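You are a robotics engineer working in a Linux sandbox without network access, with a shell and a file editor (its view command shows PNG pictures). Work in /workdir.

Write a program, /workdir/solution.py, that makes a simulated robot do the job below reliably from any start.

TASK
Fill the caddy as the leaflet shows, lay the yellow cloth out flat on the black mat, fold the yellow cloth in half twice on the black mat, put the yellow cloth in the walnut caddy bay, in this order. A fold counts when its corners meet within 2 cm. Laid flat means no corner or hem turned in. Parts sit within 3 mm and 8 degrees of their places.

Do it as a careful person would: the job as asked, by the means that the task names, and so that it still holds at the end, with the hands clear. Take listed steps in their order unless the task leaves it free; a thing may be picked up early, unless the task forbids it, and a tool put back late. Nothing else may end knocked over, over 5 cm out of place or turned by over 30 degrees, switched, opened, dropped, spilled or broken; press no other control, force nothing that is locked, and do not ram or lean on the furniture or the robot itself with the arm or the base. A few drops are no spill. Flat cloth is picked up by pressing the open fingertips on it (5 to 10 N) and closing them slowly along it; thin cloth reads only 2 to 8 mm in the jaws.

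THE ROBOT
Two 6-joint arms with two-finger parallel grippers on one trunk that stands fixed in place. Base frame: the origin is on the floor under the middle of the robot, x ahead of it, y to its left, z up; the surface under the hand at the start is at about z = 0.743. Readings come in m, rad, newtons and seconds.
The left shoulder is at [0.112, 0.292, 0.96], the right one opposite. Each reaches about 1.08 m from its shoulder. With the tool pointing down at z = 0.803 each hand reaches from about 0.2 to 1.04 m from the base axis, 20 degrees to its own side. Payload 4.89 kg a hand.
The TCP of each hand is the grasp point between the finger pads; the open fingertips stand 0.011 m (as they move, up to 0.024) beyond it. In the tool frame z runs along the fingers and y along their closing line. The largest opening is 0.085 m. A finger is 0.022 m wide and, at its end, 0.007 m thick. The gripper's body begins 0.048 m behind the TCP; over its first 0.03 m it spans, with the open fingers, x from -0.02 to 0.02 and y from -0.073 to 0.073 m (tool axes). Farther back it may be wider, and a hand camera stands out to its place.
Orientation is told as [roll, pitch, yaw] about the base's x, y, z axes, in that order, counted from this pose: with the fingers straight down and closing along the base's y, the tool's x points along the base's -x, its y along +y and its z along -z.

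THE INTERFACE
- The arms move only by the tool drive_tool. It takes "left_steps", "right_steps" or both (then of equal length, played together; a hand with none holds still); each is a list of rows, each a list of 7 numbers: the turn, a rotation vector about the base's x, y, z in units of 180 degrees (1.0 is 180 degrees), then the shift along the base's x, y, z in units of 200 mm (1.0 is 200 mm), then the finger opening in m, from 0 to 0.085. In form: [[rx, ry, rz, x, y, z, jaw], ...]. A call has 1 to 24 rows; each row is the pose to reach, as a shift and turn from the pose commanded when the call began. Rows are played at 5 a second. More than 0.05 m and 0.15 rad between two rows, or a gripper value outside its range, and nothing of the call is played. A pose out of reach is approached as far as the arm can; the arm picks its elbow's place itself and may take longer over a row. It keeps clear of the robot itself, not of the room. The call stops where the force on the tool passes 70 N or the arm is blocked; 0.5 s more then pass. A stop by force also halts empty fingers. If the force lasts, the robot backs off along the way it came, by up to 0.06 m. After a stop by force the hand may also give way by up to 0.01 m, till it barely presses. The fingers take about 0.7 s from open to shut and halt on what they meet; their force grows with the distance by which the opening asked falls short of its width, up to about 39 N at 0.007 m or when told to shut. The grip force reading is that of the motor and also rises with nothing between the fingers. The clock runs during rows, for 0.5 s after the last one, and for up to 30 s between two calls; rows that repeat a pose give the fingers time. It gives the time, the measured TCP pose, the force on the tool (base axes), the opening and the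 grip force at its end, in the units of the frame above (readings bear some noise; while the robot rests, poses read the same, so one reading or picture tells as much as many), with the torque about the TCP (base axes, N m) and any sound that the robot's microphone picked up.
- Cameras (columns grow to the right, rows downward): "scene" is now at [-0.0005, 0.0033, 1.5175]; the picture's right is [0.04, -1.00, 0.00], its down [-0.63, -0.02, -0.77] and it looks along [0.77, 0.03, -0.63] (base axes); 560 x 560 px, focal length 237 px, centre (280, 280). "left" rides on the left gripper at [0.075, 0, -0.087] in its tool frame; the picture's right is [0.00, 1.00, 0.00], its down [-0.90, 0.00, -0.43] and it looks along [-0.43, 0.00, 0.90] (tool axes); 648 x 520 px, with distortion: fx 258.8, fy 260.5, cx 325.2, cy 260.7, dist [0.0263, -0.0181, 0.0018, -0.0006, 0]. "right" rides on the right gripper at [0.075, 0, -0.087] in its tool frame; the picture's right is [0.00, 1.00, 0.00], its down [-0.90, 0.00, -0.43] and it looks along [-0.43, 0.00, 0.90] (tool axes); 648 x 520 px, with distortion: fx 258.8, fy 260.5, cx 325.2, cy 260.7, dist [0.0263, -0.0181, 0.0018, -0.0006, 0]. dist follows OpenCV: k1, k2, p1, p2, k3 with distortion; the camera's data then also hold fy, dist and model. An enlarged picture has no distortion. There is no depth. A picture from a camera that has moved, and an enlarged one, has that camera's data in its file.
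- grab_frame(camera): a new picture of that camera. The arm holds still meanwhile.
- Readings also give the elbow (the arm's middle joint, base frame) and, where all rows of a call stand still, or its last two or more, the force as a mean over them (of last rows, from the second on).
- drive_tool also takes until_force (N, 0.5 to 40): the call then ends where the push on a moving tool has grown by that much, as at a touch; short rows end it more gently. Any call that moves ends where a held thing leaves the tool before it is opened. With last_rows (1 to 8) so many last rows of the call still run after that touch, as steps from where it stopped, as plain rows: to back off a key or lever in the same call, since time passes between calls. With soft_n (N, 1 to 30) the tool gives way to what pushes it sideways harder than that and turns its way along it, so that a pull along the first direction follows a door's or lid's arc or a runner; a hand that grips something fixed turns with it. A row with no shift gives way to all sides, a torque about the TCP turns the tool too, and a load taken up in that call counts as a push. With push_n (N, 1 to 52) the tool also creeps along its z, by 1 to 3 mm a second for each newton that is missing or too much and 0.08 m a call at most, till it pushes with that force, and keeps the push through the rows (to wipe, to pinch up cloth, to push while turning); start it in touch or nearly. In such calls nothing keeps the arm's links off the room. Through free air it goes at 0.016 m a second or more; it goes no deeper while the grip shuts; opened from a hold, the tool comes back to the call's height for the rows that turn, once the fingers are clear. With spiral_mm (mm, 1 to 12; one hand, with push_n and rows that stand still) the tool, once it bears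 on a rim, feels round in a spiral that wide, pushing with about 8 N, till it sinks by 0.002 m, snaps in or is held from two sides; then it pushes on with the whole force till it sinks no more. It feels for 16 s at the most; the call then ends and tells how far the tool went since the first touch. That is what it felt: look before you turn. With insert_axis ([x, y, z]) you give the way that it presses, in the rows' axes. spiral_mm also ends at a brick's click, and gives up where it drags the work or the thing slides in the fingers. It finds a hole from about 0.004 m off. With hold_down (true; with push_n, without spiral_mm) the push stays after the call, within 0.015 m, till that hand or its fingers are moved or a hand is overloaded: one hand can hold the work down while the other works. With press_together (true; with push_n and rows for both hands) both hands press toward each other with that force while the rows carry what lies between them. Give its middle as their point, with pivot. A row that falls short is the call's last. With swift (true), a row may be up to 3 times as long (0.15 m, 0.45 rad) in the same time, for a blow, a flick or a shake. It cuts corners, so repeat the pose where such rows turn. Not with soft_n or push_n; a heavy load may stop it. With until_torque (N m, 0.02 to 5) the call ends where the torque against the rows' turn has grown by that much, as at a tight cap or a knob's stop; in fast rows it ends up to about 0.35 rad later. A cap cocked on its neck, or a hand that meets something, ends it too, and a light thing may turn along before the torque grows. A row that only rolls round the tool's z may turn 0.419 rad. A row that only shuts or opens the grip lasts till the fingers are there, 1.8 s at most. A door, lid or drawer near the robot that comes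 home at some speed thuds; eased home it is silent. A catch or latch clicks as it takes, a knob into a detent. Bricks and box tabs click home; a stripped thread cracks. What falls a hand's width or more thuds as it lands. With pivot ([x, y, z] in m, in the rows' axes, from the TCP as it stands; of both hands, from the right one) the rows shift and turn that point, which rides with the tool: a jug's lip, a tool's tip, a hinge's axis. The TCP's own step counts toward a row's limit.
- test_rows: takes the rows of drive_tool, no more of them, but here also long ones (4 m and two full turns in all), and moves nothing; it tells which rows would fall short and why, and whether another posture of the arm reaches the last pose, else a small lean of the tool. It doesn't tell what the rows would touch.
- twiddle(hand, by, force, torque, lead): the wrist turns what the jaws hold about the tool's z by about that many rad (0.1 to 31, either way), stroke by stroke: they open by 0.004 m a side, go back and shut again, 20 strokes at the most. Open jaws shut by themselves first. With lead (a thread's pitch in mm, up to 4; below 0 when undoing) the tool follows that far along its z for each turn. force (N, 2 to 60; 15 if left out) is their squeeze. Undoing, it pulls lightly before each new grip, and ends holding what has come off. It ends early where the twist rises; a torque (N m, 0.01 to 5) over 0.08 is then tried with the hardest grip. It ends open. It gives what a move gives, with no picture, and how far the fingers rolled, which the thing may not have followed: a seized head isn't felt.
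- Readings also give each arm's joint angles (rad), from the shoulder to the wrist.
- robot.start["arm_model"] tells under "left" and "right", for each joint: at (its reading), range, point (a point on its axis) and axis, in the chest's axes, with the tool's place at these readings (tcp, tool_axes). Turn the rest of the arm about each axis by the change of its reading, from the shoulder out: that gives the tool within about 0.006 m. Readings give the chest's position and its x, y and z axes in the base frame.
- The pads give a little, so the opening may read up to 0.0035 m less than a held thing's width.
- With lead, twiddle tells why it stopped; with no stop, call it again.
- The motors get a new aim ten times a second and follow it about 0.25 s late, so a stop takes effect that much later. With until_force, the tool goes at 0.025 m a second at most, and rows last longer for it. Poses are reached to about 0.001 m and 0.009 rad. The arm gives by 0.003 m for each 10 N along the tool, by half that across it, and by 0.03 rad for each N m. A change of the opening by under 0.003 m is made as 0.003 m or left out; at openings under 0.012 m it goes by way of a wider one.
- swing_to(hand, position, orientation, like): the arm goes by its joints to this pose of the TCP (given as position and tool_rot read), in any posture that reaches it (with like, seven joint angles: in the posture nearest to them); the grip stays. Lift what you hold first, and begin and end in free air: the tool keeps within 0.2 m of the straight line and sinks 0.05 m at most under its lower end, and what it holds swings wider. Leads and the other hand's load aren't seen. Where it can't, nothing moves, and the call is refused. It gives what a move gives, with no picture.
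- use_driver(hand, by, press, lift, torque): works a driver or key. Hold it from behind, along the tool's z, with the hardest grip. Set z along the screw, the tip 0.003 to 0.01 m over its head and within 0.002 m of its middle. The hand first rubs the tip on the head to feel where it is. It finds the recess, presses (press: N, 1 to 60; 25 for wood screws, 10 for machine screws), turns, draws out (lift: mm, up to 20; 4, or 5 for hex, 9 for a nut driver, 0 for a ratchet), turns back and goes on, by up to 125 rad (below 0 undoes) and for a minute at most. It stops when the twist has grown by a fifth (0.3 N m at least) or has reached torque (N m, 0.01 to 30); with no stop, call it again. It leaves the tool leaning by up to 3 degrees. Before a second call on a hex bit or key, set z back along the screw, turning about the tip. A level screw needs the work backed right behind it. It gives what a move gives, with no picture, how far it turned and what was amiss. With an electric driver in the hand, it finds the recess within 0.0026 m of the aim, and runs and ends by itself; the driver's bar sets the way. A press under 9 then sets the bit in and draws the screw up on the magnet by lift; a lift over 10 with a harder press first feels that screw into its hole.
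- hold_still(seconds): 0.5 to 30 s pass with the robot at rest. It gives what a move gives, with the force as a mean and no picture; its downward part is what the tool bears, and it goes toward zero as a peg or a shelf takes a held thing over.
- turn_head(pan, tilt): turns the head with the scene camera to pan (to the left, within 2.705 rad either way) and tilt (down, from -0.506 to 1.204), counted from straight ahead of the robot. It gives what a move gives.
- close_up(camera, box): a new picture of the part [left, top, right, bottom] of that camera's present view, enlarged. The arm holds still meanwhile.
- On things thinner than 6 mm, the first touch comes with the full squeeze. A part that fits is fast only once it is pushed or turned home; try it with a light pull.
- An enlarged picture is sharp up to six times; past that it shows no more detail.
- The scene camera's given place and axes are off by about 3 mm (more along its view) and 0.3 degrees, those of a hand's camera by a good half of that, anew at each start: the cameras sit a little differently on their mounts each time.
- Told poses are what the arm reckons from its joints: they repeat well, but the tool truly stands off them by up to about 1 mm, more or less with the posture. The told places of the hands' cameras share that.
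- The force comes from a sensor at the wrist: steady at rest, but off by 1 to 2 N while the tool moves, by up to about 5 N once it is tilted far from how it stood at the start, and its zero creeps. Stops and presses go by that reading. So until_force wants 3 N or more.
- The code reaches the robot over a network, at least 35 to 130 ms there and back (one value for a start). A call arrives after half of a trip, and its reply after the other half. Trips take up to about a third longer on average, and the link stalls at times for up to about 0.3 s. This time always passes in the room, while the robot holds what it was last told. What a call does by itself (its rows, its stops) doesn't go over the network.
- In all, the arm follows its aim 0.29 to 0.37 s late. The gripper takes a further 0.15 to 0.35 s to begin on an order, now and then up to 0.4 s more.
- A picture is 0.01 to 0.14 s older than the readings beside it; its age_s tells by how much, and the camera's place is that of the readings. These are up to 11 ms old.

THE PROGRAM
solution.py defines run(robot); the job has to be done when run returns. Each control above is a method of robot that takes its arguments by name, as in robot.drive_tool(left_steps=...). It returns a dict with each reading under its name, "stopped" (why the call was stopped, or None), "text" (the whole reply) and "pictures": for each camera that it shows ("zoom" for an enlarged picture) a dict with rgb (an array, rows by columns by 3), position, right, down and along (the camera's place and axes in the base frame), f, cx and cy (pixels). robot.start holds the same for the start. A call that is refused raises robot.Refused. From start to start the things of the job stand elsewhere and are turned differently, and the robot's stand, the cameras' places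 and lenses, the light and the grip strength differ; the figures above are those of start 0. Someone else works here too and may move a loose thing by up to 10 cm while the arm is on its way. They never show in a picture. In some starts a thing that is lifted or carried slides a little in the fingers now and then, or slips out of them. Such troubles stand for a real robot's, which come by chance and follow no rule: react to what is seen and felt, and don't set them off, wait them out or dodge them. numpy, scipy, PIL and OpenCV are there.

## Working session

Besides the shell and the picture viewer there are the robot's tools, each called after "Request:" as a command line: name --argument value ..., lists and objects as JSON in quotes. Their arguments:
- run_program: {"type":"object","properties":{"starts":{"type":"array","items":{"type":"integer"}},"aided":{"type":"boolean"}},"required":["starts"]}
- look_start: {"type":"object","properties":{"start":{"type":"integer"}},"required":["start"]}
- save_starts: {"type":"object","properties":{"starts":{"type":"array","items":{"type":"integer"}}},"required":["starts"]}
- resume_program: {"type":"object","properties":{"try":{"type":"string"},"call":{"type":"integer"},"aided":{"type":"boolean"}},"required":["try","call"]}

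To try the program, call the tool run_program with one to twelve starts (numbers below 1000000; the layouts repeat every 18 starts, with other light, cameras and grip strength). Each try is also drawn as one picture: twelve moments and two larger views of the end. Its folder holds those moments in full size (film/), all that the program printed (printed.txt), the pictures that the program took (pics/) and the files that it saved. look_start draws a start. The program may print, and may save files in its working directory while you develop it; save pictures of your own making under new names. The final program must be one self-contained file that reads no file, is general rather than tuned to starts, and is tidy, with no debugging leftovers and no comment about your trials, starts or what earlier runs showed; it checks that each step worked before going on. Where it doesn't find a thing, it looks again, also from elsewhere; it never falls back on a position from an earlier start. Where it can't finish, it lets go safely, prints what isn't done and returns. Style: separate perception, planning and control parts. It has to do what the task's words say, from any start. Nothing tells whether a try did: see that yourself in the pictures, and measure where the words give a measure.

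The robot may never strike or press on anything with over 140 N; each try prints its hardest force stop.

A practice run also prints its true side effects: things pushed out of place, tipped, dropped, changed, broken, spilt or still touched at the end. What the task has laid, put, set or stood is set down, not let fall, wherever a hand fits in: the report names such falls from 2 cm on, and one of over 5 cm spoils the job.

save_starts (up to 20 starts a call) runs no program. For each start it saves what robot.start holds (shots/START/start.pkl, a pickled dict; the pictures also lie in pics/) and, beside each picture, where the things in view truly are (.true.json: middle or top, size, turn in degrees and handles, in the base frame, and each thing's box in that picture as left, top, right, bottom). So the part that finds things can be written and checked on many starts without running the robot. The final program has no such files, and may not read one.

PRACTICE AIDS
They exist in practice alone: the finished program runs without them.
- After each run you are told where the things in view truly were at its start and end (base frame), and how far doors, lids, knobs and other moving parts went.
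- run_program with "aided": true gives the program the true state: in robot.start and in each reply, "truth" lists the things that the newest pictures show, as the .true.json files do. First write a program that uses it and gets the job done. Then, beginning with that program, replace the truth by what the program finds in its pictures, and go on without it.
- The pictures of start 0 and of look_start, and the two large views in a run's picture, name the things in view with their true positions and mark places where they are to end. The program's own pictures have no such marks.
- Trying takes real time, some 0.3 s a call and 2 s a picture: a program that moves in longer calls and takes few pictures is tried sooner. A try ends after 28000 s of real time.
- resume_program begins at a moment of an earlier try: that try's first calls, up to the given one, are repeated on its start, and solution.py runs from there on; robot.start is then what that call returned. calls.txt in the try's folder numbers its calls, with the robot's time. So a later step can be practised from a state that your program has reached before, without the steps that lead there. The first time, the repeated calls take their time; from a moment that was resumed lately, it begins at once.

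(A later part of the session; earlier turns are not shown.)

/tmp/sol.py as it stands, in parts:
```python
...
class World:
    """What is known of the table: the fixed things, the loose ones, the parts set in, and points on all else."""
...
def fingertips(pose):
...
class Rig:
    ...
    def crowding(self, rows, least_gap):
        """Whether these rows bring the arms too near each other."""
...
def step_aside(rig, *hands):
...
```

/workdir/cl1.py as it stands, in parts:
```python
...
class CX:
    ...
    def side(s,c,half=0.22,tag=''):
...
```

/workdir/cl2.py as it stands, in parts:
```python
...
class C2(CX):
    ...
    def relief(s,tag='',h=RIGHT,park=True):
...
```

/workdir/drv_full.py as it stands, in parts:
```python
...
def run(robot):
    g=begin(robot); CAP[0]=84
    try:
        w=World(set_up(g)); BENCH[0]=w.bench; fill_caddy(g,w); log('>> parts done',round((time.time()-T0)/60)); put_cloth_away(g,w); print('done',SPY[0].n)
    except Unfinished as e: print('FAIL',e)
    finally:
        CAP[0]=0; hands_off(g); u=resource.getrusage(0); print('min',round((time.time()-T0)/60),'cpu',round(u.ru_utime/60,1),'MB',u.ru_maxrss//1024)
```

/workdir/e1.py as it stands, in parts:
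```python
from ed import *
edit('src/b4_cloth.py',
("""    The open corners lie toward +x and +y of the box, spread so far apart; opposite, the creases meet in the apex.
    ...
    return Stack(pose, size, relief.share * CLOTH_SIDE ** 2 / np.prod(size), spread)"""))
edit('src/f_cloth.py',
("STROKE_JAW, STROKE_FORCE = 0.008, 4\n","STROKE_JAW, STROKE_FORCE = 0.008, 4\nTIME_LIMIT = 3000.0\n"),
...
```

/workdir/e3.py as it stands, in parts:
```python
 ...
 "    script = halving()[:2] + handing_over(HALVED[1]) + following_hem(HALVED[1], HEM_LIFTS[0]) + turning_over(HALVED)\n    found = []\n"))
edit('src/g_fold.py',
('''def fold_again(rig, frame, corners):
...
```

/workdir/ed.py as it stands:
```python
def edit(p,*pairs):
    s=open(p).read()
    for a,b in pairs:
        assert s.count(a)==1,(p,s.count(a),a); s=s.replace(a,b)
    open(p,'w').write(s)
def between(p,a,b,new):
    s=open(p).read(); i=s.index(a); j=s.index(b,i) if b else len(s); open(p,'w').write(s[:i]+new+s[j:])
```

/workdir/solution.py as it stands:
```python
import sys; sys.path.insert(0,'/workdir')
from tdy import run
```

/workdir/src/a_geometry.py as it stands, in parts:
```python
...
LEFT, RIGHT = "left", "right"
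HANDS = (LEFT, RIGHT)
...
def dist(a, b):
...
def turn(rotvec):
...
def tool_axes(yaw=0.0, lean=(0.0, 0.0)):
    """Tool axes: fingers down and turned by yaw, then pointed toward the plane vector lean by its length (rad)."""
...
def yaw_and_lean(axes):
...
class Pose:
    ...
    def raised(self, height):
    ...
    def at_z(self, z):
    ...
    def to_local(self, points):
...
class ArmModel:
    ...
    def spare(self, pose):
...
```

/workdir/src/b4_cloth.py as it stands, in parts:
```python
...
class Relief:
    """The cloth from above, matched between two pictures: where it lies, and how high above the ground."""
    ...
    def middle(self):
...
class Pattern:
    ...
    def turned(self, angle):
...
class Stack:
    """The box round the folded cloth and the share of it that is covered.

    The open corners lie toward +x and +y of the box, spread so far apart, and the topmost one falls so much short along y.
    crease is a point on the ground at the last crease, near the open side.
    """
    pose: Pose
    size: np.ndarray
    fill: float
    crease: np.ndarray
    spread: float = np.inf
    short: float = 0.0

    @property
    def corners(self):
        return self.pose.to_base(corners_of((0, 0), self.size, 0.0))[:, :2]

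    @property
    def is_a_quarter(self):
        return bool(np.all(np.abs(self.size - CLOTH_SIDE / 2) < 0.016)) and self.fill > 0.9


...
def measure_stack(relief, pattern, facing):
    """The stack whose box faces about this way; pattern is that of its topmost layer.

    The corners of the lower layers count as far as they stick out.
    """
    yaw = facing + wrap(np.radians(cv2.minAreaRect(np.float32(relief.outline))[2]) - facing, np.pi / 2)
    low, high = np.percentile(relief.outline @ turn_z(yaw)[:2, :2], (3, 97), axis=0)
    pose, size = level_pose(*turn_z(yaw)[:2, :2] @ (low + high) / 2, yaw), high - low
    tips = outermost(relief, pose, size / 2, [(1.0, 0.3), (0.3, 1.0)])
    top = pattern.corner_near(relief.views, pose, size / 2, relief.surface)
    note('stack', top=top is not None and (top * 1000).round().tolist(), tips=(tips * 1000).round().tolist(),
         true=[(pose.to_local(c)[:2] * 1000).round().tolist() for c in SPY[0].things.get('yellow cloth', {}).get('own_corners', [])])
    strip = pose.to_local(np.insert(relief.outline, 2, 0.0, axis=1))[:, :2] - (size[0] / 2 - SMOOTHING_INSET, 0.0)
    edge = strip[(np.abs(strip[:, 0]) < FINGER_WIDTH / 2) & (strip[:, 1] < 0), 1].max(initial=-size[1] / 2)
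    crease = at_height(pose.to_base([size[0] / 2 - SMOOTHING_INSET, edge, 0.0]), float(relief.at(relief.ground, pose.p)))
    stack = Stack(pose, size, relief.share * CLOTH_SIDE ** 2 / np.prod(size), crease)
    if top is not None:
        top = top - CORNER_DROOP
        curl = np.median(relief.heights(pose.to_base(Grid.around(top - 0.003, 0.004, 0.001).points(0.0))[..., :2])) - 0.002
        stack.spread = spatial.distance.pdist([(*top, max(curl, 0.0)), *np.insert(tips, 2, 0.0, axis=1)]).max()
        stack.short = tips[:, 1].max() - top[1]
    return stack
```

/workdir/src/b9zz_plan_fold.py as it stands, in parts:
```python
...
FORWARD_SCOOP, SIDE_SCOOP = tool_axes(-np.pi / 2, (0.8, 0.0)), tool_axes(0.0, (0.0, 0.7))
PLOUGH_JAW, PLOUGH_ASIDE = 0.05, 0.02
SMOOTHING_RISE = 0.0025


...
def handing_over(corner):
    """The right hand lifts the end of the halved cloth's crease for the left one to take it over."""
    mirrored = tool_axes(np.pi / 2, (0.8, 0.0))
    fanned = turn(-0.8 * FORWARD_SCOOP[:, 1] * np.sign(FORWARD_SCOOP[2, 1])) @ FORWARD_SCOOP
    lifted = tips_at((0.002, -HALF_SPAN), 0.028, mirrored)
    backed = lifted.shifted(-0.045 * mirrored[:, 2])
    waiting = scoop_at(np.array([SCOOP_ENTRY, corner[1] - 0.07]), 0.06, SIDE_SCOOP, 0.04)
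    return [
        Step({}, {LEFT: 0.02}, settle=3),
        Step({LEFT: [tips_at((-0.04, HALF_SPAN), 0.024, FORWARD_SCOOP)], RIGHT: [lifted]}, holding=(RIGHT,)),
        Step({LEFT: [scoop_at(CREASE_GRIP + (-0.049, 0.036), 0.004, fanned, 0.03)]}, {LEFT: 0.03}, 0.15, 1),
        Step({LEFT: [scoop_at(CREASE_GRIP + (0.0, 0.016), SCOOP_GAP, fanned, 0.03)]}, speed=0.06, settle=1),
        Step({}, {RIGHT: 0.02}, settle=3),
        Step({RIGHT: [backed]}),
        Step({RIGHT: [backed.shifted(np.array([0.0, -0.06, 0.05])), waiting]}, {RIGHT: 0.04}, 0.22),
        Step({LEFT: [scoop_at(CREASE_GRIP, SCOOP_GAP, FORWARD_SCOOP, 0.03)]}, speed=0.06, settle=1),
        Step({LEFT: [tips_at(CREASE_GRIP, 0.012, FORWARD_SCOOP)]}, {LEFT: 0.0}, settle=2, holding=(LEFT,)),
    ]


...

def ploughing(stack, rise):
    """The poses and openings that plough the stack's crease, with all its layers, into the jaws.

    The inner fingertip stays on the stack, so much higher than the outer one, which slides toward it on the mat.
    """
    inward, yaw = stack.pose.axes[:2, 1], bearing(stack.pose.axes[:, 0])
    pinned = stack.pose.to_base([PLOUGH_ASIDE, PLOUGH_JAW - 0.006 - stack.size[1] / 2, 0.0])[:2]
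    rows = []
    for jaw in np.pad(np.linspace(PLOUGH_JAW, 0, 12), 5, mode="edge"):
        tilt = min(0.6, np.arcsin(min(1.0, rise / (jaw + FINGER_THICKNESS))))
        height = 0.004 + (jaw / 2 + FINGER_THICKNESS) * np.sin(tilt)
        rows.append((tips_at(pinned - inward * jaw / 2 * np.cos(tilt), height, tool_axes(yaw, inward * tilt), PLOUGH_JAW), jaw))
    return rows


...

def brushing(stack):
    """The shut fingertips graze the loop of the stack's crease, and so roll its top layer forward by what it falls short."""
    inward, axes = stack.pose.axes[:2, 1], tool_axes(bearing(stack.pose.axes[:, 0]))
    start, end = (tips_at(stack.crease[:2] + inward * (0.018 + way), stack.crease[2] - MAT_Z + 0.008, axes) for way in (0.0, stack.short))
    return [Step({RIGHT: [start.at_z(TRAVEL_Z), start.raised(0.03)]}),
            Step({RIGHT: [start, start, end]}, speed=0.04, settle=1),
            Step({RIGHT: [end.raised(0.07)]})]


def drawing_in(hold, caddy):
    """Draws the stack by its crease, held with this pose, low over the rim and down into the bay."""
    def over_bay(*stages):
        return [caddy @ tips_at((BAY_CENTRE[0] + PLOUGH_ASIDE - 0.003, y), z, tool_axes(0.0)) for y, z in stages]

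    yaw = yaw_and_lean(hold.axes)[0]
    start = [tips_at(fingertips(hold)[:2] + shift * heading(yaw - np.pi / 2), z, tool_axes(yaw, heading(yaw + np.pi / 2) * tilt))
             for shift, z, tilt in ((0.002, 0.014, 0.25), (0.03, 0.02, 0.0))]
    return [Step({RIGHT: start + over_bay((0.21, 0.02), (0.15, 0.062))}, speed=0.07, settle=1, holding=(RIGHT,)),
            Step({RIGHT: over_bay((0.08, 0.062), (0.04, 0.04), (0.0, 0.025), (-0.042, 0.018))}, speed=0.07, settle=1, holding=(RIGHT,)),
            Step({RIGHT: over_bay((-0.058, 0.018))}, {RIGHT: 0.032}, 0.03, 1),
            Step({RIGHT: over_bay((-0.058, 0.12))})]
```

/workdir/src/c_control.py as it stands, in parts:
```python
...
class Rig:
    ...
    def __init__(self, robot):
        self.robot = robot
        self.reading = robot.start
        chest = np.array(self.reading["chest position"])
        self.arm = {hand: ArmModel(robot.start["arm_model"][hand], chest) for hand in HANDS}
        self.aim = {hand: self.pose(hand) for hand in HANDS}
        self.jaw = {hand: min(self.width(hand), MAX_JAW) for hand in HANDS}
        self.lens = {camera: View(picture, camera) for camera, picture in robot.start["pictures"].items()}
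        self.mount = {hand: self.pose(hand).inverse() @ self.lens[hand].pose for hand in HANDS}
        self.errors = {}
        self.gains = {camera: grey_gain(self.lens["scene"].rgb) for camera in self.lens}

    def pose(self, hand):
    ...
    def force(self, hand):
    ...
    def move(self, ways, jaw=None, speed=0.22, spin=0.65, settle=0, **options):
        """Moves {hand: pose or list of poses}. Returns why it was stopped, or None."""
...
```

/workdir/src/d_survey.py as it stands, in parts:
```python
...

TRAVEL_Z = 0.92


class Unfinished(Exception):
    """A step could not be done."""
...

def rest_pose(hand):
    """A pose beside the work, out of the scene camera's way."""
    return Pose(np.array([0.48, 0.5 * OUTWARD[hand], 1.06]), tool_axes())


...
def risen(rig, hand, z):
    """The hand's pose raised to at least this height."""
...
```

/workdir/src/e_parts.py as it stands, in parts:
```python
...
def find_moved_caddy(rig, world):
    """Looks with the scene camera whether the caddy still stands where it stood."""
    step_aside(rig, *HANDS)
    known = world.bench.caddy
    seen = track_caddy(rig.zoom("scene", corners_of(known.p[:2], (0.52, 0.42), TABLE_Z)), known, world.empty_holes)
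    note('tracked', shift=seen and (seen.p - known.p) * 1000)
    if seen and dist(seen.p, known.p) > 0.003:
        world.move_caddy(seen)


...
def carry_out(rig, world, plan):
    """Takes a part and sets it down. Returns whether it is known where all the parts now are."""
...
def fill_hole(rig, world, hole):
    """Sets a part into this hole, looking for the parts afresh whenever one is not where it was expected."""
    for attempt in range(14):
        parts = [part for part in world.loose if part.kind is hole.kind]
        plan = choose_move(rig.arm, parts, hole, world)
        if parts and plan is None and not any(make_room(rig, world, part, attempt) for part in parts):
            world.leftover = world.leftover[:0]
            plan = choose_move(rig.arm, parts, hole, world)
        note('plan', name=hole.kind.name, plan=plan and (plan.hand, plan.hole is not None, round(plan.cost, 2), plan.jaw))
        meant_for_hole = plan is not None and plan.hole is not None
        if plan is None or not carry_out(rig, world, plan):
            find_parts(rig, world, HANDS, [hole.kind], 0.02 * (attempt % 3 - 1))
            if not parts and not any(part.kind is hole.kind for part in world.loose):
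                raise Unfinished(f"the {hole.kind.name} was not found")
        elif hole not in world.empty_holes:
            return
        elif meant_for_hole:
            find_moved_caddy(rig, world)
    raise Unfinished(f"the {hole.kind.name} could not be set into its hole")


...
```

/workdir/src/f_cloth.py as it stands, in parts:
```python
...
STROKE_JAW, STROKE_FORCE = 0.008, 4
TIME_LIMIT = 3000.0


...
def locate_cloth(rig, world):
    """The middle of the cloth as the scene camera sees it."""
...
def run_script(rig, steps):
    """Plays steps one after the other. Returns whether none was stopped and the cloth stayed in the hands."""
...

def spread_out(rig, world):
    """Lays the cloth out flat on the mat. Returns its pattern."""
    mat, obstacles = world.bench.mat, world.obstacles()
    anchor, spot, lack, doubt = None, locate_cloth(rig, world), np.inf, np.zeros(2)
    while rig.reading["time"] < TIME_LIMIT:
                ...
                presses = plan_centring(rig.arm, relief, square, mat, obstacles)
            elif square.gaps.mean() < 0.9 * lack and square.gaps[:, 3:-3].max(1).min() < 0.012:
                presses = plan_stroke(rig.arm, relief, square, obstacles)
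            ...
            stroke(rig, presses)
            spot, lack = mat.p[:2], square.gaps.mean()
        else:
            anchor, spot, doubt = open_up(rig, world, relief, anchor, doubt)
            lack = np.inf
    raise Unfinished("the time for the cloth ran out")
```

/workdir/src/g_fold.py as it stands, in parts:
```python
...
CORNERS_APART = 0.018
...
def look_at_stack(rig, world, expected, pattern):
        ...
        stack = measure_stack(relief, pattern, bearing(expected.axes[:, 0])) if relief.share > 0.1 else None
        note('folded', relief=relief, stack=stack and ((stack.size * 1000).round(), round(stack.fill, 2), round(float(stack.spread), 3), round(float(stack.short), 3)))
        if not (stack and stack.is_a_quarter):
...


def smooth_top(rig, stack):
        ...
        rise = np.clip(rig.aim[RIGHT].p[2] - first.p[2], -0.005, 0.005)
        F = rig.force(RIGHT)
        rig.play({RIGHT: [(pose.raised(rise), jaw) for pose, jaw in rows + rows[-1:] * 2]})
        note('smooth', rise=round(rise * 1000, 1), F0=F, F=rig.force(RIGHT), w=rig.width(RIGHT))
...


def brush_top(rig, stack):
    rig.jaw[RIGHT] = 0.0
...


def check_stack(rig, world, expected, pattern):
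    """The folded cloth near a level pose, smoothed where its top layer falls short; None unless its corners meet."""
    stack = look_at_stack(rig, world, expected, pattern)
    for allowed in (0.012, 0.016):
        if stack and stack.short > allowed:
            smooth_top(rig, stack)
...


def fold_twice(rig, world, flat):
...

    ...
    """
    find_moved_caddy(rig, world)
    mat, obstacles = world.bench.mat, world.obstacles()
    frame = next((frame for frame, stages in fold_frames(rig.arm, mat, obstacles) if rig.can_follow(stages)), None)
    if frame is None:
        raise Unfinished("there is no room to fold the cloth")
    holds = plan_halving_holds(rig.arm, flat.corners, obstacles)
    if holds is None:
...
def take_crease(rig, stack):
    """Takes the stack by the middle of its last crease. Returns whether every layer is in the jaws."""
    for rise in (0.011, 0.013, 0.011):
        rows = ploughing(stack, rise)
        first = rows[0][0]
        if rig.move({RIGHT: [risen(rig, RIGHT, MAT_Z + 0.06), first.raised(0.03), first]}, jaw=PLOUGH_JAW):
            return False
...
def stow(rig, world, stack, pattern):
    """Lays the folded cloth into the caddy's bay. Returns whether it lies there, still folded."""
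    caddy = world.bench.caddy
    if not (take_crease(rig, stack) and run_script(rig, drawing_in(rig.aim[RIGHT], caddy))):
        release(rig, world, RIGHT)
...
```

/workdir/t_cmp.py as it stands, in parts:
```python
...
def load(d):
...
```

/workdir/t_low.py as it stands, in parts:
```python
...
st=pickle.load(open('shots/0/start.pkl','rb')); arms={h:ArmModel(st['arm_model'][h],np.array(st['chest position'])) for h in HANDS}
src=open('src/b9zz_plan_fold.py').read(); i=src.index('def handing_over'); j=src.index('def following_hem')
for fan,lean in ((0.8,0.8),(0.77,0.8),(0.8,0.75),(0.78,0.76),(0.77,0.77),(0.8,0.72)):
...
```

```bash
cd /workdir; python3 - <<'E'
from ed import *
between('src/b9zz_plan_fold.py','def brushing(','def drawing_in(','')
edit('src/b9zz_plan_fold.py',
('''    fanned = turn(-0.8 * FORWARD_SCOOP[:, 1] * np.sign(FORWARD_SCOOP[2, 1])) @ FORWARD_SCOOP
''','''    steeper = tool_axes(-np.pi / 2, (0.75, 0.0))
    fanned = turn(-0.8 * steeper[:, 1] * np.sign(steeper[2, 1])) @ steeper
'''),
('''PLOUGH_JAW, PLOUGH_ASIDE = 0.05, 0.02
SMOOTHING_RISE = 0.0025
''','''PLOUGH_JAW, SMOOTHING_RISE = 0.05, 0.0025
'''),
('''def ploughing(stack, rise):
    """The poses and openings that plough the stack's crease, with all its layers, into the jaws.
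''','''def ploughing(stack, aside, rise):
    """The poses and openings that plough the stack's crease into the jaws with all its layers, so far aside of its middle.
'''),
('[PLOUGH_ASIDE, PLOUGH_JAW - 0.006','[aside, PLOUGH_JAW - 0.006'),
('''def drawing_in(hold, caddy):''','''def drawing_in(hold, stack, caddy):'''),
('''BAY_CENTRE[0] + PLOUGH_ASIDE - 0.003, y)''','''BAY_CENTRE[0] + 0.85 * aside, y)'''),
('''    yaw = yaw_and_lean(hold.axes)[0]
    start =''','''    yaw, aside = yaw_and_lean(hold.axes)[0], stack.pose.to_local(hold.p)[0]
    start ='''))
between('src/g_fold.py','def brush_top(','def check_stack(','')
edit('src/g_fold.py',
('''        F = rig.force(RIGHT)
''',''),("F0=F, ",""),
('''    for rise in (0.011, 0.013, 0.011):
        rows = ploughing(stack, rise)''','''    for aside, rise in ((0.02, 0.011), (-0.02, 0.011), (-0.02, 0.013), (0.0, 0.011)):
        rows = ploughing(stack, aside, rise)'''),
('''"""Takes the stack by the middle of its last crease.''','''"""Takes the stack by its last crease.'''),
('''    caddy = world.bench.caddy
    if not (take_crease(rig, stack) and run_script(rig, drawing_in(rig.aim[RIGHT], caddy))):''','''    find_moved_caddy(rig, world)
    caddy = world.bench.caddy
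    if not (take_crease(rig, stack) and run_script(rig, drawing_in(rig.aim[RIGHT], stack, caddy))):'''),
('''        if rig.move({RIGHT: [risen(rig, RIGHT, MAT_Z + 0.06), first.raised(0.03), first]}, jaw=PLOUGH_JAW):''',
'''        above = first.at_z(np.clip(rig.aim[RIGHT].p[2], MAT_Z + 0.05, TRAVEL_Z))
        if rig.move({RIGHT: [risen(rig, RIGHT, MAT_Z + 0.06), above, first]}, jaw=PLOUGH_JAW):'''))
edit('src/f_cloth.py',
('''TIME_LIMIT = 3000.0
''',''),
('''    mat, obstacles = world.bench.mat, world.obstacles()
    anchor, spot, lack, doubt = None, locate_cloth(rig, world), np.inf, np.zeros(2)
    while rig.reading["time"] < TIME_LIMIT:
''','''    find_moved_caddy(rig, world)
    mat, obstacles = world.bench.mat, world.obstacles()
    anchor, spot, lacks, doubt = None, locate_cloth(rig, world), [], np.zeros(2)
    while True:
        mind_time(rig)
'''),
('''square.gaps.mean() < 0.9 * lack and square''','''strokes_help(lacks + [square.gaps.mean()], relief) and square'''),
('''            spot, lack = mat.p[:2], square.gaps.mean()
''','''            spot, lacks = mat.p[:2], lacks + [square.gaps.mean()]
'''),
('''            lack = np.inf
    raise Unfinished("the time for the cloth ran out")
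''','''            lacks = []
'''),
('''def spread_out(''','''def strokes_help(lacks, relief):
    """Whether to stroke the cloth once more, from its mean gaps before and after each stroke so far."""
    in_vain = sum(after > 0.9 * before for before, after in zip(lacks, lacks[1:]))
    return in_vain <= (1 if relief.share > 0.98 else 0)


def spread_out('''))
edit('src/d_survey.py',
('''TRAVEL_Z = 0.92
''','''TRAVEL_Z = 0.92
TIME_LIMIT = 6840.0  # real seconds after which nothing new is begun
'''),
('''def rest_pose(''','''def mind_time(rig):
    if time.monotonic() - rig.began > TIME_LIMIT:
        raise Unfinished("the time ran out")


def rest_pose('''))
edit('src/c_control.py',('''        self.reading = robot.start
''','''        self.began = time.monotonic()
        self.reading = robot.start
'''))
edit('src/e_parts.py',
('''    for attempt in range(14):
''','''    for attempt in range(14):
        mind_time(rig)
'''),
('''        if plan is None or not carry_out(rig, world, plan):
''','''        if plan is None or not carry_out(rig, world, plan):
            find_moved_caddy(rig, world)
'''))
E
head -32 src/a_geometry.py; cat build.py
```

```text
import copy
import functools
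import itertools
import re
from dataclasses import dataclass, field, replace

import cv2
import numpy as np
from scipy import ndimage, optimize, spatial
from scipy.spatial.transform import Rotation

# =============================================================================
# Geometry: frames, cameras and the arms' reach
# =============================================================================

LEFT, RIGHT = "left", "right"
HANDS = (LEFT, RIGHT)
OUTWARD = {LEFT: 1.0, RIGHT: -1.0}
UP = np.array([0.0, 0.0, 1.0])
FINGERS_DOWN = np.diag([-1.0, 1.0, -1.0])
MAX_JAW = 0.085


def unit(v):
    v = np.asarray(v, float)
    return v / max(np.linalg.norm(v), 1e-12)


def dist(a, b):
    return float(np.linalg.norm(np.asarray(a, float) - np.asarray(b, float)))


"""src/*.py -> one file without the note() calls; reports unused names and long lines"""
import ast,glob,sys,re,collections
HEAD='''"""Fills a caddy with its parts, lays a cloth flat, folds it twice and puts it in the caddy's bay.

The file runs from geometry and the looks of the things, through perception, planning and control, to the job's stages.
"""
'''
src=''.join(open(f).read() for f in sorted(glob.glob('/workdir/src/*.py')))
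lines=src.split('\n'); drop=set()
for n in ast.walk(ast.parse(src)):
    if isinstance(n,ast.Expr) and isinstance(n.value,ast.Call) and getattr(n.value.func,'id','')=='note': drop|=set(range(n.lineno-1,n.end_lineno))
out=HEAD+'\n'.join(l for i,l in enumerate(lines) if i not in drop)
tree=ast.parse(out); assert not re.search(r'\bnote\(|SPY',out)
use=collections.Counter([n.id for n in ast.walk(tree) if isinstance(n,ast.Name) and isinstance(n.ctx,ast.Load)]+[n.attr for n in ast.walk(tree) if isinstance(n,ast.Attribute) and isinstance(n.ctx,ast.Load)])
for n in ast.walk(tree):
    if isinstance(n,(ast.FunctionDef,ast.ClassDef)) and not use[n.name] and not n.name.startswith('__') and n.name!='run': print('unused',n.name)
    if isinstance(n,ast.FunctionDef):
        loads={m.id for m in ast.walk(n) if isinstance(m,ast.Name) and isinstance(m.ctx,ast.Load)}
        st={m.id for m in ast.walk(n) if isinstance(m,ast.Name) and isinstance(m.ctx,ast.Store)}|{a.arg for a in n.args.args}
        for x in st-loads-{'_','self','cls'}: print('unused in',n.name,x)
    if isinstance(n,ast.AnnAssign) and not use[n.target.id]: print('unused field',n.target.id)
    if isinstance(n,ast.Attribute) and isinstance(n.ctx,ast.Store) and not use[n.attr]: print('unused attr',n.attr)
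for n in tree.body:
    if isinstance(n,ast.Assign):
        for m in ast.walk(n):
            if isinstance(m,ast.Name) and isinstance(m.ctx,ast.Store) and not use[m.id]: print('unused const',m.id)
    if isinstance(n,(ast.Import,ast.ImportFrom)):
        for a in n.names:
            if not use[a.name]: print('unused import',a.name)
names=collections.Counter(n.name for n in tree.body if isinstance(n,(ast.FunctionDef,ast.ClassDef)))
print('dups',[k for k,v in names.items() if v>1],'lines',out.count('\n'),'longest',max(map(len,out.split('\n'))),'over 130:',sum(len(l)>130 for l in out.split('\n')))
open(sys.argv[1] if len(sys.argv)>1 else '/workdir/solution.py','w').write(out)
```

```bash
cd /workdir; python3 - <<'E'
from ed import *
edit('src/a_geometry.py',('import re\n','import re\nimport time\n'))
edit('src/e_parts.py',('(0.52, 0.42)','(0.58, 0.48)'))
E
python3 build.py; grep -n "\btime\b" solution.py | cut -c1-140; cat > t_mock.py <<'E'
import pickle,glob,sys,numpy as np
import dev
import solution as S
from solution import *
st=pickle.load(open('shots/0/start.pkl','rb'))
class R: start=st
class Fake(Rig):
    def play(s,rows,least_gap=ARM_GAP,**o):
        assert not s.crowding(rows,least_gap)
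        for h,p in rows.items():
            last=s.aim[h]
            for q,j in p:
                assert dist(q.p,last.p)<0.05 and np.linalg.norm(Rotation.from_matrix(q.axes@last.axes.T).as_rotvec())<0.15 and s.arm[h].spare(q)>0,(q.p,last.p); last=q
            s.aim[h],s.jaw[h]=p[-1]; print(h,len(p),fingertips(p[-1][0]).round(3),round(p[-1][1],3),o)
    def width(s,h): return W[0]
    def pose(s,h): return s.aim[h] if hasattr(s,'aim') else Rig.pose(s,h)
W=[0.085]; g=Fake(R)
class T: things={}; truth=None
dev.SPY[0]=T
pat=pickle.load(open(sorted(glob.glob('runs/090_start232/d*_frame.pkl'))[-1],'rb')).turned(np.pi)
def rel(n):
    v,c,h,b,t=pickle.load(open(f'runs/090_start232/n0{n}_folded.pkl','rb')); return Relief(v,b,c,0.15),b
r,b=rel(75); w=World(b); stack=measure_stack(r,pat,0); r2,_=rel(76)
S.scan=lambda *a,**k:r2; S.find_moved_caddy=lambda rig,world:step_aside(rig,*HANDS)
W[0]=0.004; print(stow(g,w,stack,pat)); W[0]=0.002; step_aside(g,*HANDS); print(take_crease(g,stack)); mind_time(g); print(strokes_help([3],r),strokes_help([3,3],r))
E
python3 t_mock.py | tr '\n' '|' | cut -c1-2600; rm -f log.txt; echo
```

```text
unused in explain image
unused import numpy
dups [] lines 3225 longest 142 over 130: 23
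9:import time
2343:        self.began = time.monotonic()
2503:    if time.monotonic() - rig.began > TIME_LIMIT:
2504:        raise Unfinished("the time ran out")
2625:    """Surveys the table till the parts for all empty holes are found, from other places each time."""
left 12 [0.48  0.5   1.036] 0.085 {}|right 12 [ 0.48  -0.5    1.036] 0.085 {}|right 20 [0.621 0.101 0.75 ] 0.05 {}|right 22 [0.622 0.127 0.749] 0.0 {'push_n': 8}|right 2 [0.622 0.127 0.751] 0.0 {}|right 23 [ 0.619 -0.105  0.805] 0.0 {}|right 18 [ 0.618 -0.297  0.761] 0.0 {}|right 4 [ 0.618 -0.313  0.761] 0.032 {}|right 6 [ 0.618 -0.313  0.863] 0.032 {}|right 5 [ 0.647 -0.318  0.786] 0.0 {}|right 1 [ 0.647 -0.318  0.754] 0.0 {'until_force': 8}|right 5 [ 0.647 -0.318  0.754] 0.0 {'push_n': 5}|right 20 [ 0.648 -0.269  0.742] 0.083 {}|right 2 [ 0.648 -0.269  0.799] 0.083 {}|True|right 10 [ 0.48  -0.5    1.036] 0.083 {}|right 20 [0.621 0.101 0.75 ] 0.05 {}|right 22 [0.622 0.127 0.749] 0.0 {'push_n': 8}|right 2 [0.622 0.127 0.751] 0.0 {}|right 5 [0.622 0.105 0.758] 0.03 {}|right 6 [0.581 0.102 0.75 ] 0.05 {}|right 22 [0.582 0.127 0.749] 0.0 {'push_n': 8}|right 2 [0.582 0.127 0.751] 0.0 {}|right 5 [0.582 0.105 0.758] 0.03 {}|right 5 [0.581 0.102 0.751] 0.05 {}|right 22 [0.582 0.127 0.749] 0.0 {'push_n': 8}|right 2 [0.582 0.127 0.751] 0.0 {}|right 5 [0.582 0.105 0.758] 0.03 {}|right 6 [0.601 0.101 0.75 ] 0.05 {}|right 22 [0.602 0.127 0.749] 0.0 {'push_n': 8}|right 2 [0.602 0.127 0.751] 0.0 {}|right 5 [0.602 0.105 0.758] 0.03 {}|False|True False|
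```

```bash
cd /workdir; python3 - <<'E'
from ed import *
edit('src/g_fold.py',
('''    for allowed in (0.012, 0.016):
        if stack and stack.short > allowed:''','''    for least, most in ((0.015, np.inf), (CORNERS_APART, 0.022)):
        if stack and least <= stack.spread <= most:'''),
('smoothed where its top layer falls short; None unless its corners meet.','smoothed where its corners lie apart; None unless they meet then.'),
(', round(float(stack.short), 3)',''))
edit('src/b4_cloth.py',
('''spread so far apart, and the topmost one falls so much short along y.
    crease is a point on the ground at the last crease, near the open side.''','''spread so far apart. crease is a point on the ground at the last
    crease, near the open side.'''),
('''    short: float = 0.0
''',''),('''        stack.short = tips[:, 1].max() - top[1]
''',''))
edit('src/d_survey.py',('time.monotonic()','time.time()'),('6840.0','6900.0'))
edit('src/c_control.py',('time.monotonic()','time.time()'))
E
python3 build.py; python3 t_mock.py | tail -22 | head -6; rm -f log.txt; cp -r src src_final_round; cp solution.py /workdir/solution_round098.py.txt; grep -n "open(\|pickle\|/workdir" solution.py
```

```text
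unused in explain image
unused import numpy
dups [] lines 3223 longest 142 over 130: 23
right 20 [ 0.648 -0.269  0.742] 0.083 {}
right 2 [ 0.648 -0.269  0.799] 0.083 {}
True
right 10 [ 0.48  -0.5    1.036] 0.083 {}
right 20 [0.621 0.101 0.75 ] 0.05 {}
right 22 [0.622 0.127 0.749] 0.0 {'push_n': 8}
```

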